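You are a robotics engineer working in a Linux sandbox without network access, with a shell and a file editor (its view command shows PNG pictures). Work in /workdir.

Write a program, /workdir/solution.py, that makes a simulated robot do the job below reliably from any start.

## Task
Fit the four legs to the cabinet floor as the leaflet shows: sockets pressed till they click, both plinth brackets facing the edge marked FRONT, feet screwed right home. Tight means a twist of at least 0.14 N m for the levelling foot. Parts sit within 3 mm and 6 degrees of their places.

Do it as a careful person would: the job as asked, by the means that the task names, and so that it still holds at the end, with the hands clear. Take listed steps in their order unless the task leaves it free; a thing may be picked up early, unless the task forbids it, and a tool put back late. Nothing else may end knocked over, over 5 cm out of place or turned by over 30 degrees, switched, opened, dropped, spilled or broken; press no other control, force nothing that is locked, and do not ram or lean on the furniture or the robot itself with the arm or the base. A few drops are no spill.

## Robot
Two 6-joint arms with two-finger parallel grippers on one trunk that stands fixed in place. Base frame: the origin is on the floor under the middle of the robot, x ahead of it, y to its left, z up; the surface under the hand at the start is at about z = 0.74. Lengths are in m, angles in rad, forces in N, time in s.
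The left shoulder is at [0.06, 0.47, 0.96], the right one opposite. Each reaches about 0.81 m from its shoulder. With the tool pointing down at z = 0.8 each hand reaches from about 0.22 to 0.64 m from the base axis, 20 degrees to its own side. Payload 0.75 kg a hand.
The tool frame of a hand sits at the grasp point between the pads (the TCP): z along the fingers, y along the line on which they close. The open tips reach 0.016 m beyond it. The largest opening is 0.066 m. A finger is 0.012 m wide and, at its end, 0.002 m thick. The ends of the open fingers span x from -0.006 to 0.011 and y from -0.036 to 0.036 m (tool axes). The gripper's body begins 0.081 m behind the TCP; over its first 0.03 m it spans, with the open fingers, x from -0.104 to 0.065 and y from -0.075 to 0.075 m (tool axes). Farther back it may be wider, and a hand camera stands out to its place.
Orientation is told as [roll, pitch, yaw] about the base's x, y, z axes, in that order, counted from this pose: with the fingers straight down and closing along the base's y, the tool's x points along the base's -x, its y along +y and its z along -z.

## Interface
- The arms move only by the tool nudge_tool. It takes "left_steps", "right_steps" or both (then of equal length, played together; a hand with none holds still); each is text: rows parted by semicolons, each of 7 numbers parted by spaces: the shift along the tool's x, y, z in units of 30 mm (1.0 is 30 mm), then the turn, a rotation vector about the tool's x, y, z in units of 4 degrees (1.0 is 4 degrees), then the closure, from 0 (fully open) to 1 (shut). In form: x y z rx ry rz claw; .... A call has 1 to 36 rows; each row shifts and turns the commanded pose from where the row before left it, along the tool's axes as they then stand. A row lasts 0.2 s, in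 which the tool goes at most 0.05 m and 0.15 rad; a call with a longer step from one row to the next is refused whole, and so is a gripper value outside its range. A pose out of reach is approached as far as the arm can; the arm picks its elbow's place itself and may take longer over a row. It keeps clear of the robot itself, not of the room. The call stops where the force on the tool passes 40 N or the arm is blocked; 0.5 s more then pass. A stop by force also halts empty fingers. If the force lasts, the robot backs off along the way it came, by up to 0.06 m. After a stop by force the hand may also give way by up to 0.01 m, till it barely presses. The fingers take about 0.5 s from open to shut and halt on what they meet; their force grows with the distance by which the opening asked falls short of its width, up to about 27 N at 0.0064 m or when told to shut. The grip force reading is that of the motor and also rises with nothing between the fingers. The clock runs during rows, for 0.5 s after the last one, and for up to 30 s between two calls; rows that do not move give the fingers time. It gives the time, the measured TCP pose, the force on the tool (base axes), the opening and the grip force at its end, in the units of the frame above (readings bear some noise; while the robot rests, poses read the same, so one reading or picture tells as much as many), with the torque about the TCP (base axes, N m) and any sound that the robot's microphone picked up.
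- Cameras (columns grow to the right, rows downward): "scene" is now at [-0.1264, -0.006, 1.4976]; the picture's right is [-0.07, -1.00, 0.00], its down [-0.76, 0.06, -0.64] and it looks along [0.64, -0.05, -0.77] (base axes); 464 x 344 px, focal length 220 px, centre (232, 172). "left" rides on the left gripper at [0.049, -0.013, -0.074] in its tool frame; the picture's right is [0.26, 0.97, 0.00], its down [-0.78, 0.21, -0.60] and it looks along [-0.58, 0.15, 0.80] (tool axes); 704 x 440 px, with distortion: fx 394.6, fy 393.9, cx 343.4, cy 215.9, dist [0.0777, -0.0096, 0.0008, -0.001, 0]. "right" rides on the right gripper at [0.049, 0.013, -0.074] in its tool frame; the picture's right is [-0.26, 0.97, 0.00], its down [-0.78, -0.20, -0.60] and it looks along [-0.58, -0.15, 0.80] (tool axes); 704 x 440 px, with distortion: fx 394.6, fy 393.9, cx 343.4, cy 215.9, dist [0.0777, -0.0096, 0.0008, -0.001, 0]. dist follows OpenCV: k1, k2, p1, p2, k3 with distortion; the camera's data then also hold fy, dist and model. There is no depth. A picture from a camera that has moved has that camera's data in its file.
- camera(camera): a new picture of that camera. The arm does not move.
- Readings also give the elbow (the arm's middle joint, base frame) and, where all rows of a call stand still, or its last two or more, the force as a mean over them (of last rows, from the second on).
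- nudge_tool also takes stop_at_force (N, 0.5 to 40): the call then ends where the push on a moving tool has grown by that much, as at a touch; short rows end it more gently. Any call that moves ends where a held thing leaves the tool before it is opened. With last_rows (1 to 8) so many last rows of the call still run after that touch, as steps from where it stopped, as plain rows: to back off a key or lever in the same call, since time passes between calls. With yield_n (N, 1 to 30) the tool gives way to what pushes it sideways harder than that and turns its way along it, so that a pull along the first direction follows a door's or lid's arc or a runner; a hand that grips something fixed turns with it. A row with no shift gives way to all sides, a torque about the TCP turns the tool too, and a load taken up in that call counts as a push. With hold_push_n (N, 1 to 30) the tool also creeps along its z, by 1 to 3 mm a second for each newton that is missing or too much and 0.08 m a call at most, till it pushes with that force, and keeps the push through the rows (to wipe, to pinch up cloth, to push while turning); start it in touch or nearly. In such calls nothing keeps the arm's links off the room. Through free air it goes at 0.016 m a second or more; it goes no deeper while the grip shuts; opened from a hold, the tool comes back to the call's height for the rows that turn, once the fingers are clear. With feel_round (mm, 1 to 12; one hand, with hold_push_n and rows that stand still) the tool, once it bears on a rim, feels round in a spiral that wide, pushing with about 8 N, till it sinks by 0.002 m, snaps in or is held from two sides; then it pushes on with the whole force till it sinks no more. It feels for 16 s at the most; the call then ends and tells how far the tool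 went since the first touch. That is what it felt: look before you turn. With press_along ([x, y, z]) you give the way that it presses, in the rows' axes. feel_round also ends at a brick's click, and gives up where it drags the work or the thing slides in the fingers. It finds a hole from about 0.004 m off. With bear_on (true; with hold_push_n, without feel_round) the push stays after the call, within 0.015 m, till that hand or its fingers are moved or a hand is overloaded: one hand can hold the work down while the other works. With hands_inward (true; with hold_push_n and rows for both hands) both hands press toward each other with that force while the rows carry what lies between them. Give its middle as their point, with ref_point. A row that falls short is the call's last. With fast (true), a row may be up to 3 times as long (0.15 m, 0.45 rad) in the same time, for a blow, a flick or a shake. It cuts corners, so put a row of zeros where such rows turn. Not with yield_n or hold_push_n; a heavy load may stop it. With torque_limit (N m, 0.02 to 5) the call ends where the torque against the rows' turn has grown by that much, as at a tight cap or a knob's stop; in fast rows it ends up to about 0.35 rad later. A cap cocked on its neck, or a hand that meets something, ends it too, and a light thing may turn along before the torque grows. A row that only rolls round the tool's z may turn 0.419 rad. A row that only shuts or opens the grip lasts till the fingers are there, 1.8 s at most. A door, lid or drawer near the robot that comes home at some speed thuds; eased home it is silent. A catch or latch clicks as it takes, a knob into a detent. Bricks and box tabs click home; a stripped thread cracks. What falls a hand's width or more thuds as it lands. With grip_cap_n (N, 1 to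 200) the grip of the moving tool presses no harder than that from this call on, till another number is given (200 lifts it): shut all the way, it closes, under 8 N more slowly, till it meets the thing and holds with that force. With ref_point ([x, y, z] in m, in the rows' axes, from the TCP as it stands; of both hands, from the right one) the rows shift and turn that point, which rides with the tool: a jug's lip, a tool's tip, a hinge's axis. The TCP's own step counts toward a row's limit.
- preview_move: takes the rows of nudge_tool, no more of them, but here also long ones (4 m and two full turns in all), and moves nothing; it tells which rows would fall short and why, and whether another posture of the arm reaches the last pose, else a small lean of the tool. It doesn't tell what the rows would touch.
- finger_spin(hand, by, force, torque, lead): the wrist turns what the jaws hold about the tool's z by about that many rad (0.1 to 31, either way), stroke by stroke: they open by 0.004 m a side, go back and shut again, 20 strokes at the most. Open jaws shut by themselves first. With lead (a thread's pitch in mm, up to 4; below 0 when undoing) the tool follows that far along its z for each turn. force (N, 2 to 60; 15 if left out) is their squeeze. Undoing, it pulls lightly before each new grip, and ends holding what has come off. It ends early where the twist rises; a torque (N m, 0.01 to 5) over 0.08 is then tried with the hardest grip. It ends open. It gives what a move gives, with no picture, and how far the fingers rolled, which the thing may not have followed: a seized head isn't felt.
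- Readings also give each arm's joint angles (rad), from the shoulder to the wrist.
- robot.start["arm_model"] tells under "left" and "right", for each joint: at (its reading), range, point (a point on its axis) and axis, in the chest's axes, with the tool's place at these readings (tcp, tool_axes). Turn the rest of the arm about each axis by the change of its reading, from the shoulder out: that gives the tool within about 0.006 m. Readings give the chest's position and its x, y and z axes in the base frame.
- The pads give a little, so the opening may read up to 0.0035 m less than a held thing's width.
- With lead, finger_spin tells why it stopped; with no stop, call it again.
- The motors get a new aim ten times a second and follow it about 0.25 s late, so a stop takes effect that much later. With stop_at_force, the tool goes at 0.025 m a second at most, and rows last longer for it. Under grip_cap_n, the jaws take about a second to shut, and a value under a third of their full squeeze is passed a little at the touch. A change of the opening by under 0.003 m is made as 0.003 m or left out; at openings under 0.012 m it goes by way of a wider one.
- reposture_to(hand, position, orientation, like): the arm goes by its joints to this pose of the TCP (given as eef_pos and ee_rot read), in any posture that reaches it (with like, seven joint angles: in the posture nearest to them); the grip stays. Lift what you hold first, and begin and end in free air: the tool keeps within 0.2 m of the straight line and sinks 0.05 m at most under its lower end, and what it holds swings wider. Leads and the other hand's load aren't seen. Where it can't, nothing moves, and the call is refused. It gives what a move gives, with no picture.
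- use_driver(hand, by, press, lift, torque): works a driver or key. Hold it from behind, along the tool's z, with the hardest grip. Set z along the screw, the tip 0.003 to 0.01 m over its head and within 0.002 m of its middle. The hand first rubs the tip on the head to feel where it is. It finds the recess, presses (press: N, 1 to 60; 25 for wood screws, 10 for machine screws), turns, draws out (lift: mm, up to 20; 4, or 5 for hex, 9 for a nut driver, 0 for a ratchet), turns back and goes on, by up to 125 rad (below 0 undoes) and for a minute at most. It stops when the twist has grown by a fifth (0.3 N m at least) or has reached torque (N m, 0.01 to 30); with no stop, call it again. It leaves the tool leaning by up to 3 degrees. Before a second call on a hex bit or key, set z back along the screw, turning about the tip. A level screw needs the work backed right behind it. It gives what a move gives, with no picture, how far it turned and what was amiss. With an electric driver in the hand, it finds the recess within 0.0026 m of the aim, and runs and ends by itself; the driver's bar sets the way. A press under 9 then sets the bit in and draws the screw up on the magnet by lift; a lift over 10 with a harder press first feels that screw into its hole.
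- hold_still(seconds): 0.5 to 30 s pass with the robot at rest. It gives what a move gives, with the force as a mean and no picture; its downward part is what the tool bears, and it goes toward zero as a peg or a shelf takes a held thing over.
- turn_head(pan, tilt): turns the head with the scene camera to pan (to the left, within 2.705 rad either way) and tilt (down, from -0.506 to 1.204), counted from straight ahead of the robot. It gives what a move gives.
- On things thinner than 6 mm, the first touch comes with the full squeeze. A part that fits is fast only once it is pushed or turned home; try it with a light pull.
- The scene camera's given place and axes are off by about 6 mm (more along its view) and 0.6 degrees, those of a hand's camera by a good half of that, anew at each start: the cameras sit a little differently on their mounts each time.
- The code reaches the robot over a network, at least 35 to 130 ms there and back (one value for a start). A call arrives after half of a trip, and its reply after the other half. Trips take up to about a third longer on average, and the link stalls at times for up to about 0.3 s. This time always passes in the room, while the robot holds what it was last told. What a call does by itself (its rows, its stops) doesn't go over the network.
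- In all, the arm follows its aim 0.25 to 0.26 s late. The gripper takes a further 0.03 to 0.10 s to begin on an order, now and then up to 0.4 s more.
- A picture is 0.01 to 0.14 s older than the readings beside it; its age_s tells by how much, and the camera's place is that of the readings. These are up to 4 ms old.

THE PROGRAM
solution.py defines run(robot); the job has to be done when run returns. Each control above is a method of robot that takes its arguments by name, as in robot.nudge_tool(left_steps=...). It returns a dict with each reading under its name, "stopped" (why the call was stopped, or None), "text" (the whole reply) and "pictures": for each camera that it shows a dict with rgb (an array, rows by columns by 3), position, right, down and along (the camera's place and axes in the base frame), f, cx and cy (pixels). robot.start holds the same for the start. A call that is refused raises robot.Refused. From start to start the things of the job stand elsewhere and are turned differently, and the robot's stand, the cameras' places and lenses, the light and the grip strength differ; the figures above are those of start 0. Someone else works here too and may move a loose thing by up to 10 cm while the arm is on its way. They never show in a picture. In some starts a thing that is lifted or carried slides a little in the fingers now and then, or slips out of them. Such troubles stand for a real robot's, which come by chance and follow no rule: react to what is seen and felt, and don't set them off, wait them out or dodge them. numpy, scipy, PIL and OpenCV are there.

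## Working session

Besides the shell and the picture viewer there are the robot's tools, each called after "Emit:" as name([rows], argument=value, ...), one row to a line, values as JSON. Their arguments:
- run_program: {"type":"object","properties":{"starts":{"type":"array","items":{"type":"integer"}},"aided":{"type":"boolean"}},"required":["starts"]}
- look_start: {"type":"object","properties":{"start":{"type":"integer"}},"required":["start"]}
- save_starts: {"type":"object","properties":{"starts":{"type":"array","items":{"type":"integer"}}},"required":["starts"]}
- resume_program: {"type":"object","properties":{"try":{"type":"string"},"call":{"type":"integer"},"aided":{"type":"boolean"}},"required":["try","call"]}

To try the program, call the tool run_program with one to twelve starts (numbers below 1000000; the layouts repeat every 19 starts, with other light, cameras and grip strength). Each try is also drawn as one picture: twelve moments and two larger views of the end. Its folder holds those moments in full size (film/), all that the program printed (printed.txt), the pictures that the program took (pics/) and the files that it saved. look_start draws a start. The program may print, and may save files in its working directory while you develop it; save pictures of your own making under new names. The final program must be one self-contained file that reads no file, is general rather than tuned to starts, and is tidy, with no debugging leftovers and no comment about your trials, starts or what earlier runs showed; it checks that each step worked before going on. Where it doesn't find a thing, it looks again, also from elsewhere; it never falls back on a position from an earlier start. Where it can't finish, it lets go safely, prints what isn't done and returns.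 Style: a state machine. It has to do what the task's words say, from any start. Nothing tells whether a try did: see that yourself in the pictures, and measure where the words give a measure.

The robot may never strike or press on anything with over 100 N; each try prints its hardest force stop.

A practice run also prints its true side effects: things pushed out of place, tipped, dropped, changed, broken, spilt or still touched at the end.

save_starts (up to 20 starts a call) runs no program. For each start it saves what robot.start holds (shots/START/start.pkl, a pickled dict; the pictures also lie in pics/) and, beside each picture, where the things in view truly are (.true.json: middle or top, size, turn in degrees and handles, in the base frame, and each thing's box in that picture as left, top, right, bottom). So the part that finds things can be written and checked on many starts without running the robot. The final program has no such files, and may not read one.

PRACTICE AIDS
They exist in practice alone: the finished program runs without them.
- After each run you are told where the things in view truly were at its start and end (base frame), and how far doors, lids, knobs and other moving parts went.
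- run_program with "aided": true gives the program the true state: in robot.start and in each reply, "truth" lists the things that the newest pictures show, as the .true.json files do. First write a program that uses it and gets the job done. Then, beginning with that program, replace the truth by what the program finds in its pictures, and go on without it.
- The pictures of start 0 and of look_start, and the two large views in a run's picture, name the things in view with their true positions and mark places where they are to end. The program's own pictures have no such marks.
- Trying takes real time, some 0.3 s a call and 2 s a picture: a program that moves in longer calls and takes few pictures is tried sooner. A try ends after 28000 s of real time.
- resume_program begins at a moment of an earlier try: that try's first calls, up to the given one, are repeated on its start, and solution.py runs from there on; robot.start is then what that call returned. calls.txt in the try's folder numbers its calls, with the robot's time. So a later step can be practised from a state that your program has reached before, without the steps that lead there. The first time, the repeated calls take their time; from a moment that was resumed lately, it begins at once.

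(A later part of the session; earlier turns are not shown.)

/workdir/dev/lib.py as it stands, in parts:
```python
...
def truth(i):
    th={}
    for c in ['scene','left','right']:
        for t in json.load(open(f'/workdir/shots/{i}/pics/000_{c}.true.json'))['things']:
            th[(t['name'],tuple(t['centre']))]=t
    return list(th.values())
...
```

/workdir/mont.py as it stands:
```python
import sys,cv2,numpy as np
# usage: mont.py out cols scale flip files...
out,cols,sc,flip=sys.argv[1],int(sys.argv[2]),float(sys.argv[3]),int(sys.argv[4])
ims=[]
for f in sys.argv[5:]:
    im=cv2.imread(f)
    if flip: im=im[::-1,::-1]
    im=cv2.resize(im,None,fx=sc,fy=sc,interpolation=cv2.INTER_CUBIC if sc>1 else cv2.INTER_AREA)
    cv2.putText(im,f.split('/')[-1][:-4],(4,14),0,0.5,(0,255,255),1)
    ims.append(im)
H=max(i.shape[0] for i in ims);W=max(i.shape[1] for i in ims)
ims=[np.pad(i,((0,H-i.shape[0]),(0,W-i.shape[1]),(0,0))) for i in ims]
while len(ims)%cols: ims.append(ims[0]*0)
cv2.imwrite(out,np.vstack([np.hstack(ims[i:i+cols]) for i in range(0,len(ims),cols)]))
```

```bash
cd /workdir && cat src/40_arm.py src/45_survey.py
```

```text
# ----------------------------------------------------------------------------
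# One arm: its true pose, and moves that allow for its sag and friction
# ----------------------------------------------------------------------------

JOINTS = [0, 1, 3, 4, 5, 6]
FULL_OPENING = 0.066
SAG = np.array([0, -21, -6, 0, 0, 0]) / 1e3
PLAY = np.array([4.5, 12, 3, 2, 4, 3]) / 1e3
# Joint offsets, tool twist, give of four joints under gravity, and the shoulder's twist.
ERROR_SIGMA = np.r_[np.array([1.5, 1, 1, 3.5, 2.5, 3]) * DEG, spread(0.7, 1.5, 0.2, 0.2),
                    [0.02, 0.03, 0.03, 0.04], spread(1.5, 1.5, 0.3, 0.3)]
LEFT_CAMERA = frame((0.0487, -0.0128, -0.0737), exp_rot(np.array([-31.19, -23.96, 72.42]) * DEG))
RIGHT_CAMERA = np.diag([1.0, -1, 1, 1]) @ LEFT_CAMERA @ np.diag([-1.0, 1, 1, 1])


class Arm:
    """Poses are those of the true tool unless they are called readings. slack is how far
    each motor's aim is taken to lie from its joint, within the play that friction leaves."""

    def __init__(self, robot, side):
        self.robot, self.side = robot, side
        self.sign = 1 if side == "left" else -1
        model, chest = robot.start["arm_model"][side], np.array(robot.start["chest position"])
        self.zero = np.array(model["at"])[JOINTS]
        self.limits = np.array(model["range"])[JOINTS].T
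        self.pivots = np.array(model["point"])[JOINTS] + chest
        self.axes = unit(np.array(model["axis"])[JOINTS])
        self.tip = frame(model["tcp"] + chest, nearest_rotation(np.array(model["tool_axes"]).T))
        self.shoulder = self.pivots[1]
        self.span = np.linalg.norm(np.diff(self.pivots[[1, 2, 4]], axis=0), axis=1).sum()
        self.hand_length = np.linalg.norm(self.tip[:3, 3] - self.pivots[4])
        self.drawn_mount = self.mount = LEFT_CAMERA if side == "left" else RIGHT_CAMERA
        self.errors = np.zeros(len(ERROR_SIGMA))
        self.slack = np.zeros(6)
        self.claw = 0.0
        self.read(robot.start)

    def chain(self, angles):
        """The tool's pose, and each joint's pivot and axis, at these angles."""
        pose, pivots, axes = np.eye(4), np.empty((6, 3)), np.empty((6, 3))
        for j in range(6):
            pivots[j], axes[j] = moved(pose, self.pivots[j]), pose[:3, :3] @ self.axes[j]
            turn = exp_rot(self.axes[j] * (angles[j] - self.zero[j]))
            pose = pose @ frame(self.pivots[j] - turn @ self.pivots[j], turn)
        return pose @ self.tip, pivots, axes

    def levers(self, angles):
        """How gravity bears on the second to fifth joint."""
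        pose, pivots, axes = self.chain(angles)
        weights = np.array([(pivots[2] + pivots[4]) / 2, pivots[4], pose[:3, 3], pose[:3, 3]])
        return np.sum(np.cross(weights - pivots[1:5], -UP) * axes[1:5], 1)

    def true_chain(self, angles):
        offsets = self.errors[:6] + np.r_[0, self.levers(angles) * self.errors[12:16], 0]
        pose, pivots, axes = self.chain(angles + offsets)
        stand = nudged(frame(self.shoulder), self.errors[16:]) @ frame(-self.shoulder)
        return stand @ nudged(pose, self.errors[6:12]), moved(stand, pivots), axes @ stand[:3, :3].T

    def error_slopes(self, angles):
        """The tool's pose, and how it shifts and turns in the base's axes with each error."""
        pose, pivots, axes = self.true_chain(angles)
        joints = screws(axes, pivots, pose[:3, 3])
        stand = np.c_[np.eye(6)[:, :3], screws(np.eye(3), self.shoulder, pose[:3, 3])]
        return pose, np.c_[joints, np.kron(np.eye(2), pose[:3, :3]), joints[:, 1:5] * self.levers(angles), stand]

    def solve(self, target, angles, chain):
        """The joint angles near the given ones that bring the chain closest to the target."""
        for _ in range(40):
            pose, pivots, axes = chain(angles)
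            miss = np.r_[target[:3, 3] - pose[:3, 3], log_rot(target[:3, :3] @ pose[:3, :3].T)]
            if np.abs(miss).max() < 2e-5:
                break
            slopes = screws(axes, pivots, pose[:3, 3])
            step = np.linalg.solve(slopes.T @ slopes + 2e-5 * np.eye(6), slopes.T @ miss)
            angles = np.clip(angles + step * min(1, 0.3 / np.abs(step).max()), *self.limits)
        return angles

    def stretch(self, pose):
        """The share of the arm's full span that a pose needs."""
        return np.linalg.norm(pose[:3, 3] - self.hand_length * pose[:3, 2] - self.shoulder) / self.span

    def read(self, reply):
        side = self.side
        turn = Rotation.from_euler("xyz", reply[side + "_ee_rot"]).as_matrix() @ TOOL_DOWN
        angles = np.array(reply[side + "_joint angles"])[JOINTS]
        self.angles = self.solve(frame(reply[side + "_eef_pos"], turn), angles, self.chain)
        self.opening = reply[side + "_opening"]
        self.force = np.array(reply[side + "_wrist_force"])
        self.reply = reply
        return reply

    @property
    def pose(self):
        return self.true_chain(self.angles)[0]

    def move(self, *targets, speed=0.2, rest=0, **options):
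        """Takes the tool through the targets in straight lines."""
        angles, slack, pose = self.angles, self.slack, self.pose
        aim = self.chain(angles + SAG + slack)[0]
        rows = []
        for target in targets:
            way = gap(pose, target)
            count = int(max(np.linalg.norm(way[:3]) / (0.2 * speed), np.linalg.norm(way[3:]) / (0.6 * speed))) + 1
            for k in range(count):
                goal = self.solve(blend(pose, target, (k + 1) / count), angles, self.true_chain)
                slack = np.clip(slack + 5 * (goal - angles), -PLAY, PLAY)
                angles, last, aim = goal, aim, self.chain(goal + SAG + slack)[0]
                rows += split(last, aim)
            pose = target
        rows += [np.zeros(6)] * rest
        for first in range(0, len(rows), 36):
            if self.send(rows[first:first + 36], **options)["stopped"]:
                break
        self.slack = slack
        return self.reply

    def send(self, rows, **options):
        text = "; ".join(" ".join("%.5f" % value for value in (*row[:3] / 0.03, *row[3:] / (4 * DEG), self.claw)) for row in rows)
        return self.read(self.robot.nudge_tool(**{self.side + "_steps": text}, **options))

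    def miss(self, target, point=(0, 0, 0)):
        """How far a point of the tool is from its target, with a degree counted as a millimetre."""
        pose = self.pose
        return max(np.linalg.norm((moved(pose, point) - moved(target, point)) * (1, 1, 0.5)),
                   np.linalg.norm(gap(pose, target)[3:]) / DEG / 1e3)

    def settle(self, target, within, point=(0, 0, 0), tries=5):
        for _ in range(tries):
            if self.miss(target, point) < within:
                return True
            self.move(target, rest=1)
        return self.miss(target, point) < within

    def grip(self, opening, **options):
        self.claw = float(np.clip(1 - opening / FULL_OPENING, 0, 1))
        return self.send([np.zeros(6)] * 2, **options)

    def look(self):
        return self.picture(self.robot.camera(camera=self.side)["pictures"][self.side])

    def picture(self, data):
        picture = Picture(data)
        self.angles = self.solve(picture.pose @ inverse(self.drawn_mount), self.angles, self.chain)
        picture.pose = self.pose @ self.mount
        picture.screens = [(finger_shape(self.opening), inverse(self.mount), 0.0007)]
        return picture

    def find_mount(self, data):
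        """Learns where the camera sits on the hand from the fingers' edges in one of its pictures."""
        doubt = doubt_of(spread(3.5, 4, 0.2, 0.2))
        fit = locate(Picture(data), finger_shape(self.opening), inverse(self.drawn_mount), doubt, count=5000)
        if fit.match > 0.6:
            self.mount = inverse(fit.pose)
        return fit.match > 0.6


def screws(axes, pivots, point):
    """Columns of the shift and turn at a point for unit turns about the axes."""
    return np.vstack([np.cross(axes, point - pivots).T, axes.T])


def split(pose, other):
    """The way between two poses as rows that the robot accepts."""
    way = gap(pose, other)
    count = int(max(np.linalg.norm(way[:3]) / 0.049, np.linalg.norm(way[3:]) / 0.147)) + 1
    stops = [blend(pose, other, k / count) for k in range(count + 1)]
    return [gap(a, b) for a, b in zip(stops, stops[1:])]

# ----------------------------------------------------------------------------
# Calibration of both arms on the cabinet floor, whose place is tracked with them
# ----------------------------------------------------------------------------

class Survey:
    """Least squares over all sightings of the floor. Each time that the floor may have
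    moved it gets a new place (x, y, yaw), tied loosely to the one before."""

    def __init__(self, arms, place, top):
        self.arms, self.top, self.first = arms, top, np.array(place, float)
        self.places, self.ties = [self.first.copy()], [np.array([0.015, 0.015, 3 * DEG])]
        self.lift = 0.0
        self.sightings = []
        self.update()

    @property
    def floor(self):
        return self.floor_at(len(self.places) - 1)

    def floor_at(self, era):
        x, y, yaw = self.places[era]
        return upright(x, y, self.top + self.lift, yaw)

    def loosen(self, shift, turn, expected=None):
        """Allows for the floor having moved by about so many mm and degrees."""
        if not self.sightings or self.sightings[-1][2] == len(self.places) - 1:
            self.places.append(self.places[-1].copy())
            self.ties.append(np.zeros(3))
        self.ties[-1] = np.hypot(self.ties[-1], [shift / 1e3, shift / 1e3, turn * DEG])
        self.update(rounds=1)
        if expected is not None:
            self.places[-1] = np.array([*expected[:2, 3], yaw_of(expected)])

    def slopes(self, arm, angles, era):
        """The floor's expected pose in the camera's frame, and its twist for each unknown."""
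        tool, rates = arm.error_slopes(angles)
        floor = self.floor_at(era)
        size, first = len(ERROR_SIGMA), self.arms.index(arm) * len(ERROR_SIGMA)
        table = np.zeros((6, 2 * size + 1 + 3 * len(self.places)))
        table[:3, first:first + size] = -rates[:3] - np.cross(rates[3:].T, floor[:3, 3] - tool[:3, 3]).T
        table[3:, first:first + size] = -rates[3:]
        table[2, 2 * size] = 1
        table[[0, 1, 5], 2 * size + 1 + 3 * era + np.arange(3)] = 1
        return inverse(tool @ arm.mount) @ floor, np.kron(np.eye(2), floor[:3, :3].T) @ table

    def expect(self, arm):
        """The floor's pose in the arm's camera's frame, and the covariance of its twist."""
        pose, table = self.slopes(arm, arm.angles, len(self.places) - 1)
        return pose, table @ self.covariance @ table.T

    def add(self, arm, fit):
        at_tool = transport(inverse(fit.pose) @ inverse(arm.mount))
        noise = at_tool @ np.diag(spread(0.5, 0.5, 0.12, 0.12) ** 2) @ at_tool.T
        weight = np.linalg.inv(np.linalg.inv(fit.information + np.eye(6)) + noise)
        self.sightings.append((arm, arm.angles, len(self.places) - 1, fit.pose, weight))
        self.update(rounds=4 if len(self.sightings) < 12 else 2)

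    def update(self, rounds=1):
        size = len(ERROR_SIGMA)
        for turn in range(rounds):
            state = np.r_[self.arms[0].errors, self.arms[1].errors, self.lift, np.ravel(self.places)]
            prior = np.eye(len(state))
            prior[2 * size + 4:, 2 * size + 1:-3] -= np.eye(len(state) - 2 * size - 4)
            sigma = np.r_[ERROR_SIGMA, ERROR_SIGMA, 0.01, np.ravel(self.ties)]
            centre = np.zeros(len(state))
            centre[2 * size + 1:2 * size + 4] = self.first
            normal = prior.T @ (prior / sigma[:, None] ** 2)
            pull = prior.T @ ((centre - prior @ state) / sigma ** 2)
            for index, (arm, angles, era, seen, weight) in enumerate(self.sightings):
                pose, table = self.slopes(arm, angles, era)
                miss = gap(pose, seen)
                fresh = turn < rounds - 1 and index == len(self.sightings) - 1
                trust = 1.0 if fresh else 1 / (1 + miss @ weight @ miss / 15)
                normal += trust * table.T @ weight @ table
                pull += trust * table.T @ weight @ miss
            self.covariance = np.linalg.inv(normal)
            state += self.covariance @ pull
            self.arms[0].errors, self.arms[1].errors = state[:size], state[size:2 * size]
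            self.lift, self.places = state[2 * size], list(state[2 * size + 1:].reshape(-1, 3))
```

```bash
cd /workdir && cat dev/lib.py dev/xp.py
```

```text
import glob, os, sys, pickle, json, time
import numpy as np, cv2
from scipy.spatial import ConvexHull
from scipy.spatial.transform import Rotation
from scipy.optimize import least_squares
np.set_printoptions(precision=4,suppress=True,linewidth=170)
for _f in sorted(glob.glob('/workdir/src/[0-9]*.py')):
    exec(compile(open(_f).read(),_f,'exec'),globals())
def save(n,rgb): cv2.imwrite('/workdir/tmp/'+n,np.ascontiguousarray(rgb[...,::-1]))
def readpose(r,h): return frame(r[h+'_eef_pos'],Rotation.from_euler('xyz',r[h+'_ee_rot']).as_matrix()@TOOL_DOWN)
def draw(pic,items,scale=1,gamma=0.6,flip=True):
    im=(255*(pic.rgb/255.)**gamma).astype(np.uint8)
    im=cv2.resize(im,None,fx=scale,fy=scale,interpolation=cv2.INTER_CUBIC)
    for shape,pose,*col in items:
        o=Outline(pic,shape,pose)
        for p,s in zip(o.pixels,o.sides):
            q=(p+0.5)*scale-0.5
            cv2.circle(im,(int(q[0]*16),int(q[1]*16)),int(12*max(1,scale/2)),col[0] if col else ((255,0,0) if s else (0,255,255)),-1,cv2.LINE_AA,4)
    return np.ascontiguousarray(im[::-1,::-1]) if flip else im
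def sheet(ims,cols,name='m.png',labels=None):
    H=max(i.shape[0] for i in ims);W=max(i.shape[1] for i in ims)
    ims=[np.ascontiguousarray(np.pad(i,((0,H-i.shape[0]),(0,W-i.shape[1]),(0,0)))) for i in ims]
    if labels:
        for i,l in zip(ims,labels): cv2.putText(i,str(l),(4,14),0,0.5,(255,255,0),1)
    while len(ims)%cols: ims.append(ims[0]*0)
    save(name,np.vstack([np.hstack(ims[i:i+cols]) for i in range(0,len(ims),cols)]))
def start(i): return pickle.load(open(f'/workdir/shots/{i}/start.pkl','rb'))
def truth(i):
    th={}
    for c in ['scene','left','right']:
        for t in json.load(open(f'/workdir/shots/{i}/pics/000_{c}.true.json'))['things']:
            th[(t['name'],tuple(t['centre']))]=t
    return list(th.values())
def calibrate(build,params,free,views,sigma,iters=4,reach=3,pri=0.003):
    """views: list of [picture, pose]; fits the free params of build(params) with a pose per view."""
    params=dict(params); p0=dict(params)
    for it in range(iters):
        shape=build(**params); alt=[build(**{**params,k:params[k]+1e-5}) for k in free]
        H=np.eye(len(free))/pri**2; g=np.array([p0[k]-params[k] for k in free])/pri**2; rs=[]
        for v in views:
            pic=v[0]; f=refine(pic,shape,v[1],doubt_of(sigma),reaches=(5,3,2) if it==0 else (3,2)); v[1]=pose=f.pose
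            o=Outline(pic,shape,pose)
            if len(o.points)<8: continue
            off,w=find_edges(pic,shape.colour,o,reach)
            px,J=pose_slopes(pic,pose,o.points,o.normals)
            eye=inverse(pose)[:3,3]
            A=np.stack([np.sum((pic.pixels(moved(pose,a.samples(eye)[0][o.index]))-px)*o.normals,1)/1e-5 for a in alt],1)
            w=w/(1+(off/(0.5*reach))**2)**2
            Hjj=J.T@(J*w[:,None])+np.diag(sigma**-2.); Hja=J.T@(A*w[:,None])
            H+=A.T@(A*w[:,None])-Hja.T@np.linalg.solve(Hjj,Hja); g+=A.T@(w*off)-Hja.T@np.linalg.solve(Hjj,J.T@(w*off))
            rs.append(np.sqrt((w*off**2).sum()/w.sum()))
        d=np.linalg.solve(H,g)
        for k,x in zip(free,d): params[k]+=x
    sd=np.sqrt(np.diag(np.linalg.inv(H)))
    print('rms %.2f'%np.mean(rs),' '.join('%s=%.2f(%.2f)'%(k,params[k]*1e3,s*1e3) for k,s in zip(free,sd)))
    return params
def load_pic(path):
    d=json.load(open(path[:-4]+'.json')); d['rgb']=cv2.imread(path)[...,::-1]; return d
import sys; sys.path.insert(0,'/workdir/dev')
from lib import *
FL=floor_shape()
def tpose(t,z): return upright(t['centre'][0],t['centre'][1],z,(t['yaw']+90)*DEG)
def tool_at(p,yaw=0.,tilt=0.,toward=None):
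    R=exp_rot((0,0,yaw))@exp_rot((0,-tilt,0))@TOOL_DOWN
    return frame(p,R)
def f6(t): return np.round(t*np.r_[[1e3]*3,[1/DEG]*3],2)
class Tap:
    def __init__(s,robot): s.r=robot; s.start=robot.start; s.Refused=robot.Refused; s.n=0; s.truth=robot.start.get('truth'); s.log=open('trace.txt','w')
    def __getattr__(s,name):
        def call(**k):
            t=time.time(); r=getattr(s.r,name)(**k); s.n+=1
            if r.get('truth'): s.truth=r['truth']
            extra=[l for l in r['text'].split('\n') if not any(l.startswith(x) for x in ('left_','right_','time_s','chest','head pan','truth')) and 'joints allow' not in l]
            a={x:(v if not x.endswith('steps') else len(v.split(';'))) for x,v in k.items()}
            h='left' if 'left_steps' in k or k.get('hand')=='left' else 'right'
            s.log.write('%d %.1fs %s %s %s | %s\n'%(s.n,time.time()-t,name,a,[r.get(h+x) for x in('_eef_pos','_wrist_force','_ft_torque','_opening')] if name!='camera' else '',' '.join(extra)[:400] if name!='camera' else '')); s.log.flush()
            return r
        return call
class X:
    def __init__(s,robot,load=None):
        s.robot=robot=Tap(robot)
        if load:
            s.arms,s.S=pickle.load(open(load,'rb'))
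            for a in s.arms: a.robot=robot; a.read(robot.start) if a.side+'_eef_pos' in robot.start else None
            s.L,s.R=s.arms; return
        s.arms=[Arm(robot,'left'),Arm(robot,'right')]; s.L,s.R=s.arms
        W=tpose(s.things('cabinet floor')[0],0.758)
        s.S=Survey(s.arms,(W[0,3],W[1,3],yaw_of(W)),0.758)
        for a in s.arms:
            a.find_mount(robot.start['pictures'][a.side]); s.sight(a,a.picture(robot.start['pictures'][a.side]))
    def save(s,name):
        for a in s.arms: a.robot=None; a.reply=None
        pickle.dump((s.arms,s.S),open(name,'wb')); print('saved',name,'call',s.robot.n)
        for a in s.arms: a.robot=s.robot
    def things(s,name): return [t for t in s.robot.truth if t['name']==name]
    def scene(s,name=None):
        s.robot.camera(camera='scene'); return [(t['centre'],t['yaw'],t['tilt']) for t in s.things(name or 'cabinet floor')]
    def sight(s,a,pic=None,quiet=True):
        pic=pic or a.look(); p,c=s.S.expect(a)
        f=locate(pic,FL,p,2*c+doubt_of(spread(1,1,0.3,0.3)),count=6000 if np.trace(c[:3,:3])>1e-4 else 500)
        m=inverse(a.mount)
        if not quiet: print('sight',a.side,'%.2f %3.0f'%(f.match,f.support),f6(gap(inverse(p)@m,inverse(f.pose)@m)))
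        if f.match>0.6 and f.support>40: s.S.add(a,f); pic.pose=a.pose@a.mount
        return pic
    def calibrate(s):
        for a in s.arms:
            o=s.R if a is s.L else s.L; w=a.sign
            o.move(tool_at((0.30,-w*0.33,1.0)))
            B=s.S.floor
            for p,yaw,tilt in (((-0.15,0.1,0.14),-30,0),((-0.10,0.13,0.08),-10,12),((-0.14,0.04,0.07),25,0),((-0.05,0.14,0.12),-60,10),((-0.16,0.12,0.06),0,0)):
                P=moved(B,np.array(p)*(1,w,1)); T=tool_at(P,w*yaw*DEG,tilt*DEG)
                while a.stretch(T)>0.97: T=shifted(T,0.01*unit((a.shoulder-T[:3,3])*(1,1,0)))
                a.move(T,rest=1); s.sight(a,quiet=False)

SH={'socket':socket_shape(),'tube':tube_shape(),'foot':foot_shape(),'bracket':bracket_shape()}
def shot(pic,items,name):
    cv2.imwrite(name,draw(pic,items)[...,::-1])
def see(a,kind,pose,sigma,name=None,pic=None):
    pic=pic or a.look(); f=locate(pic,SH[kind],inverse(pic.pose)@pose,doubt_of(sigma))
    if name: shot(pic,[(SH[kind],f.pose)],name)
    print('see',kind,'%.2f %d'%(f.match,f.support),f6(gap(pose,pic.pose@f.pose)))
    return pic.pose@f.pose
def held(a,kind,rel,name=None,sigma=None,pic=None):
    pic=pic or a.look(); sig=np.r_[3e-3,0.7e-3,3e-3,1*DEG,4*DEG,1.5*DEG] if sigma is None else sigma
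    c=transport(inverse(rel)); d=c@np.diag(sig**2)@c.T
    f=locate(pic,SH[kind],inverse(a.mount)@rel,d)
    if name: shot(pic,[(SH[kind],f.pose)],name)
    print('held',kind,'%.2f %d'%(f.match,f.support),f6(gap(rel,a.mount@f.pose)),'open %.1f'%(a.opening*1e3))
    return a.mount@f.pose
def leg(x,i,j,z=0): return x.S.floor@upright(i*LEG_X,j*LEG_Y,z)
def line_up(a,T,point,tol=0.001,drop=0.002,n=5):
    for k in range(n):
        a.move(shifted(T,UP*drop*(n-1-k)),rest=1)
        e=moved(a.pose,point)-moved(T,point)
        print('  up',np.round(e*1e3,1),f6(gap(T,a.pose))[3:])
def gist(r): return ' '.join(l for l in r['text'].split('\n') if not any(l.startswith(x) for x in ('left_','right_','time_s','chest','head pan','truth')) and 'joints allow' not in l)

PAD=np.array([0.0033,0,0.008])
GH={'socket':0.021,'tube':0.040,'bracket':0.010,'foot':0.007}; DROP={'socket':0.011,'tube':0.024,'bracket':0.,'foot':0.0277}
def grasp(kind,turn,tilt):
    return tool_at((0,0,GH[kind]),turn,tilt)@frame(-PAD)
def pick(a,kind,P,turn=0.,tilt=0.,name=None,sig=None):
    GR=grasp(kind,turn,tilt); G=P@GR
    back=lambda G,d,s=0: G@frame((s,0,-d))
    hi=max(a.pose[2,3],0.93)
    V=shifted(back(G,0.04,0.03),UP*0.04)
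    a.move(shifted(a.pose,UP*(hi-a.pose[2,3])),shifted(V,UP*max(0,hi-V[2,3])),V,rest=1)
    P=see(a,kind,P,spread(6,0.4,0.5,5) if sig is None else sig,name)
    P=levelled(P); G=P@GR
    a.move(shifted(G,UP*0.045),rest=1); a.move(shifted(G,UP*0.012),rest=1); a.move(G,rest=1); print('  at',f6(gap(G,a.pose)))
    rel=inverse(a.pose)@P
    a.grip(0); print('  grip',a.opening,a.reply[a.side+'_gripper_force'])
    a.move(shifted(G,UP*0.06),rest=1)
    return held(a,kind,rel,name and 'h'+name)
def over(x,a,kind,rel,T,up,name=None):
    hi=max(a.pose[2,3],0.93); V=shifted(T()@inverse(rel),UP*(up+0.03))
    a.move(shifted(a.pose,UP*(hi-a.pose[2,3])),shifted(V,UP*max(0,hi-V[2,3])),V,rest=1)
    pic=a.look(); rel=held(a,kind,rel,name,pic=pic)
    pic.screens.append((SH[kind],inverse(a.mount)@rel,0.002)); x.sight(a,pic,quiet=False)
    return rel
def down_of(a): return [float(v) for v in a.pose[:3,:3].T@-UP]
def put(x,a,kind,rel,T,name=None):
    rel=over(x,a,kind,rel,T,0.0,name); G=T()@inverse(rel)
    a.move(shifted(G,UP*0.008),rest=1); print('  over',f6(gap(G,a.pose)),'stretch %.2f'%a.stretch(G))
    r=a.move(shifted(G,-UP*0.01),speed=0.02,stop_at_force=3); print('  down',gist(r),f6(gap(T(),a.pose@rel)),a.force)
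    P=a.pose@rel
    a.grip(0.066); a.move(shifted(a.pose,UP*0.07),rest=1)
    return P
def push(x,a,kind,rel,T,lead,name=None,force=30,feel=4):
    rel=over(x,a,kind,rel,T,lead,name); G=T()@inverse(rel)
    line_up(a,shifted(G,UP*(lead+0.003)),rel[:3,3],n=3,drop=0.003)
    r=a.send([np.zeros(6)]*10,hold_push_n=force,press_along=down_of(a)); print(gist(r),a.force,f6(gap(T(),a.pose@rel)))
    if gap(T(),a.pose@rel)[2]>lead-0.004:
        r=a.send([np.zeros(6)]*4,hold_push_n=force,feel_round=feel,press_along=down_of(a)); print(gist(r),a.force,f6(gap(T(),a.pose@rel)))
    rel=held(a,kind,rel,name and 'p'+name); print('  seated',f6(gap(T(),a.pose@rel)))
    return rel
def leave(a,up=0.07): print('  leave',gist(a.grip(0.066))); a.move(shifted(a.pose,UP*up),rest=1)
def park(a): a.move(shifted(a.pose,UP*max(0,0.95-a.pose[2,3])),tool_at((0.32,a.sign*0.33,0.98)))
def rows_for(a,goals):
    angles,slack=a.angles,a.slack; aim=a.chain(angles+SAG+slack)[0]; rows=[]
    for g in goals:
        goal=a.solve(g,angles,a.true_chain)
        slack=np.clip(slack+8*(goal-angles),np.minimum(slack,-0.85*PLAY),np.maximum(slack,0.85*PLAY))
        angles,last,aim=goal,aim,a.chain(goal+SAG+slack)[0]; rows.append(gap(last,aim))
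    a.slack=slack
    return "; ".join(" ".join("%.5f" % value for value in (*row[:3] / 0.03, *row[3:] / (4 * DEG), a.claw)) for row in rows)

STIFF=np.array([65,215,215,31,60,20.])
def goto(a,target,force=0.,rows=3,rest=1,**opt):
    """one call: aim for target with extra joint offset for a downward force"""
    old=getattr(a,'load',np.zeros(6)); angles,slack=a.angles,a.slack
    base=getattr(a,'aimed',None)
    if base is None: base=angles+SAG+slack
    goal=a.solve(target,angles,a.true_chain); P,piv,ax=a.true_chain(goal)
    load=screws(ax,piv,P[:3,3]).T@np.r_[0,0,-force,0,0,0]/STIFF
    new=goal+a.offset+load
    pts=[a.chain(base+(new-base)*k/rows)[0] for k in range(rows+1)]
    a.aimed=new
    return a.send([r for p,q in zip(pts,pts[1:]) for r in split(p,q)]+[np.zeros(6)]*rest,**opt)
def begin(a): a.aimed=a.angles+SAG+a.slack; a.offset=SAG+a.slack
def stepin(x,a,kind,rel,T,lead,name,forces=(5,10,20,30),step=0.005):
    rel=over(x,a,kind,rel,T,lead,name); G=T()@inverse(rel)
    line_up(a,shifted(G,UP*(lead+0.003)),rel[:3,3],n=3,drop=0.003); begin(a)
    show=lambda tag,r: print('  ',tag,f6(gap(T(),a.pose@rel)),a.force,gist(r)[:60])
    for h in list(np.arange(lead+0.003-step,0,-step))+[0]:
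        show('h%.0f'%(h*1e3),goto(a,shifted(G,UP*h),rows=1))
    for f in forces: show('f%d'%f,goto(a,G,f))
    show('off',goto(a,G,0))
    return held(a,kind,rel,'p'+name)
```

```bash
cd /workdir && cat solution.py; cat dev/parts.py | head -120; ls runs/020_start1 runs/020_start1/pics | head -50; cat shots/1/pics/000_scene.true.json | head -c 3000
```

```text
import sys; sys.path.insert(0,'/workdir/dev')
from xp import *
import xp
def run(robot):
    x=X(robot,'/workdir/runs/019_start1/s8.pkl'); L,R=x.arms; a=R; rel=np.load('/workdir/runs/019_start1/rel.npy'); a.claw=0
    T=lambda:leg(x,-1,-1,0.030+TUBE_TOP)
    show=lambda tag,r: print('  ',tag,f6(gap(T(),a.pose@rel)),a.force,r['right_ft_torque'],gist(r)[:360],r['stopped'])
    for k in range(3):
        r=a.read(x.robot.finger_spin(hand='right',by=[9,2,2][k],force=15,torque=[0.2,0.2,0.35][k],lead=3)); show('spin',r); print(r['time_s'],a.opening,a.angles[5])
        print([t for t in x.scene('levelling foot') if t[0][2]>0.8],x.scene(),x.scene('plinth bracket')[0],x.scene('leg tube')[0])
    print([t for t in x.things('levelling foot') if t['centre'][2]>0.8])
    a.move(shifted(a.pose,(-0.04,0,0.05)),rest=1)
    see(a,'foot',T(),spread(2,3,0.5,0.1),'a.png')
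    a.move(tool_at(T()[:3,3]+(-0.10,0,0.02),0,20*DEG),rest=1)
    see(a,'foot',T(),spread(2,3,0.5,0.1),'b.png')
    see(a,'bracket',leg(x,-1,-1,0.04),spread(1,1,0.5,6),'c.png')
    x.save('s9.pkl')
from old import *
FP=dict(tx0=-0.0014,tx1=0.0083,tz=0.016,fx=-0.0196,fy=0.005,nx=0.0187,ny=0.0239,th=0.0021)
def fmask(o):
    s=Shape('black')
    for w in (1,-1):
        tip=np.array([(x,w*(o+d),0.016) for x in (-0.0014,0.0083) for d in (0,0.0021)])
        base=np.array([(-0.0196,w*(o+0.005),-0.035),(-0.0196,w*(o+0.0239),-0.035),(0.0187,w*(o+0.005),-0.035),(0.0187,w*(o+0.0239),-0.035)])
        s.hull(np.vstack([tip,tip+(base-tip)*1.6]))
    return s
FIT=pickle.load(open('/workdir/tmp/fingerfit.pkl','rb'))
def view(e,st=0):
    pic=Picture(e['pic']); h=e['h']
    pic.screens=[(fmask(e['r'][h+'_opening']/2),inverse(FIT[1][st,h]),0.001)]
    return pic
def socket0(a=0.038,b=0.028,pt=0.005,bx=0.021,by=0.021,bh=0.029,px=0.0125,py=0.0125,ch=0.002,cd=0.002,pr=0.0044,pl=0.012,pc=0.002,e=0.0005):
    s=Shape('black')
    s.box((-a,a),(-b,b),(e,pt-e),(24,18,0))
    s.box((-bx,bx),(-by,by),(pt,bh),(16,16,8))
    s.rectangle((-px,px),(-py,py),bh,(10,10))
    for c in (1,-1):
        for d in (1,-1):
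            s.cylinder(pr,(-pl+pc,0),(0,4),(c*0.026,d*0.016),rims=())
            s.cylinder(pr-0.0012,(-pl,-pl+pc),(10,0),(c*0.026,d*0.016),rims=(0,))
    return s
B0=board0()
def tpose(t,z): return upright(t['centre'][0],t['centre'][1],z,(t['yaw']+90)*DEG)
def anchored(i,h):
    st=start(i); pic=view(dict(pic=st['pictures'][h],h=h,r=st),i)
    b=[t for t in truth(i) if t['name']=='cabinet floor'][0]; W=tpose(b,0.758)
    f=locate(pic,B0,inverse(pic.pose)@W,spread(30,30,6,6),reach=50,tries=3)
    pic.pose=W@inverse(f.pose); return pic,f
def crop(pic,items,size=200,scale=2,gamma=0.5):
    im=draw(pic,items,scale,gamma,False); o=Outline(pic,*items[0][:2]); 
    c=(o.pixels.min(0)+o.pixels.max(0))/2*scale; r=size*scale//2
    im=np.pad(im,((r,r),(r,r),(0,0))); x,y=int(c[0]),int(c[1])
    return np.ascontiguousarray(im[y:y+2*r,x:x+2*r][::-1,::-1])
def socket1(a=0.038,b=0.028,pt=0.005,bx=0.02,bh=0.030,px=0.0135,pi=0.012,cd=0.002,pr=0.0044,pl=0.011,pc=0.002,pw=0.0012,e=0.0005):
    s=Shape('black')
    s.box((-a,a),(-b,b),(e,pt-e),(24,18,0))
    s.box((-bx,bx),(-bx,bx),(pt,bh),(16,16,8))
    s.solids.pop()
    for k in range(4):
        R=exp_rot((0,0,k*np.pi/2))
        s.hull(np.array([(x,w*x,z) for x,z in ((bx,pt),(bx,bh),(px,bh),(pi,bh-cd),(pi,pt)) for w in (1,-1)])@R.T)
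    s.rectangle((-px,px),(-px,px),bh,(10,10))
    s.rectangle((-pi,pi),(-pi,pi),bh-cd,(10,10))
    for c in (1,-1):
        for d in (1,-1):
            s.cylinder(pr,(-pl+pc,0),(0,4),(c*0.026,d*0.016),rims=())
            s.cylinder(pr-pw,(-pl,-pl+pc),(10,0),(c*0.026,d*0.016),rims=(0,))
    return s
def pnp(pic,X,px,x0=0,y0=0,s=1):
    px=np.array(px,float); u=np.c_[703-(x0+(px[:,0]+0.5)/s-0.5),439-(y0+(px[:,1]+0.5)/s-0.5)]
    K=np.array([[pic.focal[0],0,pic.centre[0]],[0,pic.focal[1],pic.centre[1]],[0,0,1]])
    ok,r,t=cv2.solvePnP(np.array(X,float),u,K,pic.dist,flags=cv2.SOLVEPNP_SQPNP)
    return frame(t[:,0],exp_rot(r[:,0]))
SP=dict(a=0.038,b=0.028,pt=0.005,bx=0.0201,bh=0.030,px=0.014,pi=0.01243,cd=0.0015,pr=0.0045,pl=0.011,pc=0.002,pw=0.0012,e=0.0003)
def tube0(t=0.012,tl=0.022,tc=0.0015,fr=0.02,ft=0.008,fc=0.001,r=0.016,top=0.063,oc=0.001,br=0.0105,bc=0.002,bd=0.002,seam=0.03):
    s=Shape('black')
    s.box((-t,t),(-t,t),(-tl+tc,0),(8,8,8))
    s.box((-t+tc,t-tc),(-t+tc,t-tc),(-tl,-tl+tc),(8,8,0))
    s.cylinder(fr,(0,ft-fc),(48,3))
    s.cylinder(r,(ft,top-oc),(48,24))
    s.cylinder(r-oc,(top-oc,top),(48,0),rims=(1,))
    s.arc(br+bc,top,36)
    s.arc(br,top-bd,36)
    s.solids=s.solids[:3]
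    a=np.arange(32)*np.pi/16
    s.prism(np.c_[r*np.cos(a),r*np.sin(a)],(ft,top-0.0025))
    return s
def foot0(R=0.026,dt=0.014,c=0.0015,sr=0.01,sl=0.028,sc=0.002):
    s=Shape('grey')
    s.cylinder(R,(c,dt-c),(60,4))
    s.cylinder(R-c,(0,dt),(60,0))
    s.cylinder(sr,(-sl+sc,0),(0,12),rims=())
    s.cylinder(sr-sc,(-sl,-sl+sc),(16,0),rims=(0,))
    return s
def tube1(t=0.012,tl=0.024,tc=0.0017,fr=0.02,ft=0.010,fc=0.0005,r=0.016,top=0.061,oc=0.0008,br=0.0105,bc=0.002,bd=0.002,seam=0.033):
    s=Shape('black')
    s.box((-t,t),(-t,t),(-tl+tc,0),(8,8,8))
    s.box((-t+tc,t-tc),(-t+tc,t-tc),(-tl,-tl+tc),(8,8,0))
    s.cylinder(fr,(0,ft-fc),(48,3))
    s.cylinder(r,(ft,top-oc),(48,24))
    s.arc(br+bc,top,36)
    s.arc(br,top-bd,48,side=1)
    s.solids.pop()
    a=np.arange(32)*np.pi/16; ring=np.c_[np.cos(a),np.sin(a)]
    s.prism(r*ring,(ft,top-bd-0.0002))
    for k in range(8):
        b=(k+np.linspace(0,1,5))*np.pi/4
        s.hull([(q*np.cos(x),q*np.sin(x),z) for x in b for q,z in ((r,top-bd-0.001),(r,top-oc),(r-oc,top))])
    return s
def multi(pic,S,p,sig,reach=40,yaws=(0,),ds=(0.9,1,1.1)):
    fs=[locate(pic,S,shifted(p@upright(yaw=y),p[:3,3]*(d-1)),sig,reach=reach,tries=3) for d in ds for y in yaws]
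    return max(fs,key=lambda f:f.match*f.support)
TP=dict(t=0.012,tl=0.024,tc=0.0018,fr=0.02,ft=0.010,fc=0.0005,r=0.016,top=0.0616,oc=0.0007,br=0.0114,bc=0.00157,bd=0.00155)
def bracket0(ri=0.0165,ro=0.020,gy=0.0145,h=0.016,nw=0.005,p0=0.029,p1=0.032,pw=0.024):
    s=Shape('orange'); g=np.arcsin(gy/0.02)
    n=np.arcsin(nw/ro)
    for z in (0,h):
        s.arc(ri,z,36,span=(g,2*np.pi-g))
        s.arc(ro,z,18,span=(g,np.pi-n)); s.arc(ro,z,18,span=(np.pi+n,2*np.pi-g))
    edges=np.linspace(g,2*np.pi-g,13)
    for a,b in zip(edges,edges[1:]):
        s.prism([(r*np.cos(x),r*np.sin(x)) for r,xs in ((ro,np.linspace(a,b,4)),(ri+0.0003,(a,b))) for x in xs],(0,h))
    for w in (1,-1):
        for r in (ri,ro): s.line((r*np.cos(g),w*r*np.sin(g),0),(r*np.cos(g),w*r*np.sin(g),h),5)
        s.line((ri*np.cos(g),w*ri*np.sin(g),h),(ro*np.cos(g),w*ro*np.sin(g),h),2)
        for z in (0,h): s.line((-ro,w*nw,z),(-p0,w*nw,z),3)
    s.prism([(x,y) for x in (-p0,-ri-0.001) for y in (-nw,nw)],(0,h))
    s.box((-p1,-p0),(-pw,pw),(0,h),(1,18,5))
    s.barrels.append((np.zeros(2),ro,(0,h),5))
    return s
runs/020_start1:
a.png
b.png
c.png
calls.txt
film
film.png
pics
printed.txt
s9.pkl
solution.py
trace.txt

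runs/020_start1/pics:
235_scene.json
235_scene.png
236_scene.json
236_scene.png
237_scene.json
237_scene.png
238_scene.json
238_scene.png
240_scene.json
240_scene.png
241_scene.json
241_scene.png
242_scene.json
242_scene.png
243_scene.json
243_scene.png
245_scene.json
245_scene.png
246_scene.json
246_scene.png
247_scene.json
247_scene.png
248_scene.json
248_scene.png
250_right.json
250_right.png
252_right.json
252_right.png
253_right.json
253_right.png
{"time_s": 0.0, "things": [{"name": "cabinet floor", "centre": [0.549, 0.004, 0.749], "size": [0.364, 0.28, 0.018], "yaw": -100.0, "tilt": 0, "foot_top_z": [0.74, 0.758], "box": [160, 113, 252, 168]}, {"name": "leg tube", "centre": [0.469, -0.301, 0.788], "size": [0.04, 0.04, 0.085], "yaw": -86.0, "tilt": 0, "foot_top_z": [0.746, 0.831], "box": [279, 130, 291, 147]}, {"name": "leg tube", "centre": [0.543, -0.296, 0.788], "size": [0.04, 0.04, 0.085], "yaw": -86.0, "tilt": 0, "foot_top_z": [0.746, 0.831], "box": [274, 117, 284, 134]}, {"name": "leg tube", "centre": [0.618, -0.291, 0.788], "size": [0.04, 0.04, 0.085], "yaw": -86.0, "tilt": 0, "foot_top_z": [0.746, 0.831], "box": [269, 108, 280, 122]}, {"name": "leg tube", "centre": [0.693, -0.286, 0.788], "size": [0.04, 0.04, 0.085], "yaw": -86.0, "tilt": 0, "foot_top_z": [0.746, 0.831]}, {"name": "plinth bracket", "centre": [0.669, 0.277, 0.748], "size": [0.048, 0.047, 0.016], "yaw": -74.0, "tilt": 0, "foot_top_z": [0.74, 0.756]}, {"name": "plinth bracket", "centre": [0.694, 0.387, 0.748], "size": [0.048, 0.047, 0.016], "yaw": -105.0, "tilt": 0, "foot_top_z": [0.74, 0.756]}, {"name": "leg socket", "centre": [0.454, 0.256, 0.76], "size": [0.056, 0.076, 0.041], "yaw": -88.0, "tilt": 0, "foot_top_z": [0.74, 0.781], "box": [141, 151, 156, 169]}, {"name": "levelling foot", "centre":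 [0.474, -0.385, 0.767], "size": [0.053, 0.053, 0.042], "yaw": -86.0, "tilt": 0, "foot_top_z": [0.746, 0.788], "box": [297, 133, 311, 145]}, {"name": "leg socket", "centre": [0.403, 0.38, 0.76], "size": [0.056, 0.076, 0.041], "yaw": -98.0, "tilt": 0, "foot_top_z": [0.74, 0.781], "box": [104, 165, 124, 182]}, {"name": "levelling foot", "centre": [0.549, -0.38, 0.767], "size": [0.053, 0.053, 0.042], "yaw": -86.0, "tilt": 0, "foot_top_z": [0.746, 0.788], "box": [291, 121, 304, 132]}, {"name": "leg socket", "centre": [0.567, 0.277, 0.76], "size": [0.056, 0.076, 0.041], "yaw": -96.0, "tilt": 0, "foot_top_z": [0.74, 0.781], "box": [137, 131, 154, 147]}, {"name": "levelling foot", "centre": [0.624, -0.375, 0.767], "size": [0.053, 0.053, 0.042], "yaw": -86.0, "tilt": 0, "foot_top_z": [0.746, 0.788], "box": [287, 111, 298, 120]}, {"name": "leg socket", "centre": [0.549, 0.399, 0.76], "size": [0.056, 0.076, 0.041], "yaw": -107.0, "tilt": 0, "foot_top_z": [0.74, 0.781], "box": [105, 136, 124, 153]}, {"name": "levelling foot", "centre": [0.699, -0.37, 0.767], "size": [0.053, 0.053, 0.042], "yaw": -86.0, "tilt": 0, "foot_top_z": [0.746, 0.788]}, {"name": "leg rack", "centre": [0.584, -0.336, 0.754], "size": [0.16, 0.29, 0.028], "yaw": -86.0, "tilt": 0, "foot_top_z": [0.74, 0.768], "box": [261, 107, 314, 155]}]}
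```

View /workdir/start0/pics/000_scene.png

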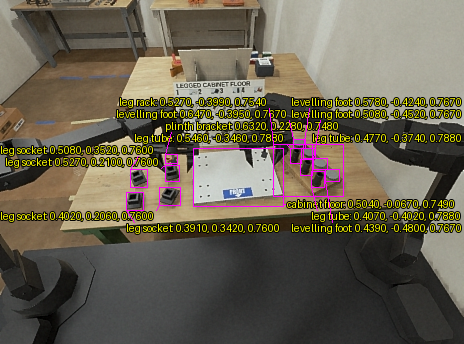

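View /workdir/start0/pics/000_left.png

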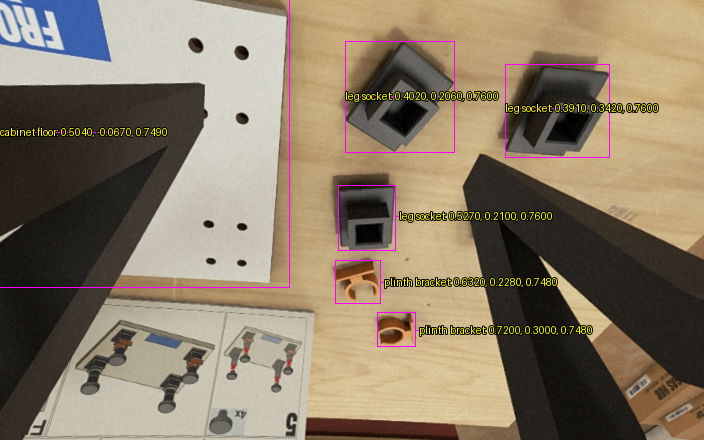

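```bash
cd /workdir && cat > tmp/lay.py <<'E'
import sys; sys.path.insert(0,'dev')
from lib import *
for i in range(19):
    T=truth(i); out={}
    for t in T: out.setdefault(t['name'],[]).append((round(t['centre'][0],3),round(t['centre'][1],3),int(t['yaw']+90)))
    print(i,'B',out.get('cabinet floor'),'R',out.get('leg rack'))
    print('   S',sorted(out.get('leg socket',[])),'K',sorted(out.get('plinth bracket',[])))
    print('   other',[(k,v) for k,v in out.items() if k not in ('cabinet floor','leg rack','leg socket','plinth bracket','leg tube','levelling foot')], len(out.get('leg tube',[])),len(out.get('levelling foot',[])))
E
python3 tmp/lay.py; python3 mont.py tmp/m.png 4 1 0 $(for i in 0 1 2 3 4 5 6 7 8 9 10 11; do echo shots/$i/pics/000_scene.png; done)
```

```text
0 B [(0.504, -0.067, 3)] R [(0.527, -0.399, 22)]
   S [(0.391, 0.342, 4), (0.402, 0.206, -24), (0.508, 0.352, 26), (0.527, 0.21, 14)] K [(0.632, 0.228, 30), (0.72, 0.3, -68)]
   other [] 4 4
1 B [(0.549, 0.004, -10)] R [(0.584, -0.336, 4)]
   S [(0.403, 0.38, -8), (0.454, 0.256, 2), (0.549, 0.399, -17), (0.567, 0.277, -6)] K [(0.669, 0.277, 16), (0.694, 0.387, -15)]
   other [] 4 4
2 B [(0.566, -0.025, -3)] R [(0.552, -0.341, -12)]
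   S [(0.441, 0.245, 4), (0.443, 0.395, 8), (0.541, 0.4, 3), (0.557, 0.279, 6)] K [(0.692, 0.235, 24), (0.693, 0.36, -32)]
   other [] 4 4
3 B [(0.55, -0.008, 15)] R [(0.565, -0.328, -1)]
   S [(0.426, 0.277, 6), (0.448, 0.412, -5), (0.572, 0.359, 4), (0.576, 0.258, -6)] K [(0.687, 0.281, 32), (0.7, 0.374, -51)]
   other [] 4 4
4 B [(0.565, 0.008, -10)] R [(0.511, -0.308, 2)]
   S [(0.419, 0.387, -23), (0.451, 0.26, 3), (0.569, 0.399, -16), (0.582, 0.28, 0)] K [(0.682, 0.271, 11), (0.702, 0.367, -33)]
   other [] 4 4
5 B [(0.545, -0.039, 3)] R [(0.516, -0.35, -2)]
   S [(0.348, 0.324, -9), (0.36, 0.201, 4), (0.484, 0.336, 5), (0.523, 0.213, 1)] K [(0.612, 0.207, 41), (0.666, 0.305, -29)]
   other [] 4 4
6 B [(0.581, -0.011, -5)] R [(0.581, -0.36, -21)]
   S [(0.41, 0.354, -28), (0.435, 0.259, 13), (0.546, 0.269, -14), (0.564, 0.388, -13)] K [(0.668, 0.238, 2), (0.679, 0.397, -50)]
   other [] 4 4
7 B [(0.537, -0.022, -8)] R [(0.523, -0.345, -9)]
   S [(0.433, 0.365, 8), (0.443, 0.24, 23), (0.532, 0.339, 0), (0.556, 0.236, -17)] K [(0.669, 0.291, -21), (0.743, 0.262, 15)]
   other [] 4 4
8 B [(0.486, -0.068, 10)] R [(0.542, -0.399, -7)]
   S [(0.385, 0.206, 30), (0.39, 0.32, -40), (0.498, 0.304, 4), (0.518, 0.192, -16)] K [(0.606, 0.205, 3), (0.722, 0.278, -31)]
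   other [] 4 4
9 B [(0.572, 0.023, -2)] R [(0.534, -0.27, 4)]
   S [(0.429, 0.375, 11), (0.441, 0.278, 7), (0.548, 0.259, 10), (0.551, 0.385, 33)] K [(0.707, 0.278, 27), (0.731, 0.378, -30)]
   other [] 4 4
10 B [(0.56, -0.017, 9)] R [(0.57, -0.368, -4)]
   S [(0.44, 0.259, -9), (0.45, 0.349, -8), (0.556, 0.236, -3), (0.556, 0.392, 0)] K [(0.69, 0.247, 24), (0.753, 0.352, -12)]
   other [] 4 4
11 B [(0.553, 0.003, -10)] R [(0.518, -0.345, -2)]
   S [(0.414, 0.275, -1), (0.417, 0.371, 6), (0.562, 0.257, 9), (0.566, 0.378, 39)] K [(0.684, 0.272, 21), (0.702, 0.353, -35)]
   other [] 4 4
12 B [(0.416, -0.03, 1)] R None
   S [(0.317, 0.369, -31), (0.356, 0.271, 17), (0.426, 0.362, 0), (0.479, 0.245, 3)] K [(0.697, 0.174, -7), (0.707, 0.303, -50)]
   other [] 4 4
13 B [(0.521, -0.013, 6)] R [(0.549, -0.326, 2)]
   S [(0.405, 0.249, 6), (0.425, 0.366, 9), (0.55, 0.245, 8), (0.556, 0.364, 15)] K [(0.646, 0.238, 18), (0.669, 0.318, -28)]
   other [] 4 4
14 B [(0.549, -0.006, 2)] R [(0.557, -0.369, -4)]
   S [(0.411, 0.26, 30), (0.416, 0.358, 9), (0.521, 0.259, -20), (0.523, 0.353, 12)] K [(0.644, 0.27, 6), (0.693, 0.398, -61)]
   other [] 4 4
15 B [(0.523, -0.035, -1)] R [(0.607, -0.348, 11)]
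   S [(0.406, 0.347, -9), (0.421, 0.223, -15), (0.534, 0.407, 43), (0.543, 0.227, 3)] K [(0.634, 0.355, -50), (0.665, 0.225, 58)]
   other [] 4 4
16 B [(0.563, -0.007, 12)] R [(0.583, -0.365, 6)]
   S [(0.433, 0.256, 11), (0.437, 0.381, 10), (0.542, 0.386, 13), (0.561, 0.257, 11)] K [(0.66, 0.25, 8), (0.693, 0.345, -45)]
   other [] 4 4
17 B [(0.549, -0.035, -2)] R None
   S [(0.455, 0.336, 3), (0.459, 0.222, -8), (0.569, 0.336, 12), (0.575, 0.227, -17)] K [(0.672, 0.404, -27), (0.712, 0.277, 20)]
   other [] 4 4
18 B [(0.544, -0.004, -11)] R None
   S [(0.427, 0.274, -11), (0.451, 0.358, -2), (0.556, 0.397, 8), (0.565, 0.27, 4)] K [(0.654, 0.414, -11), (0.72, 0.258, 9)]
   other [] 4 4
```

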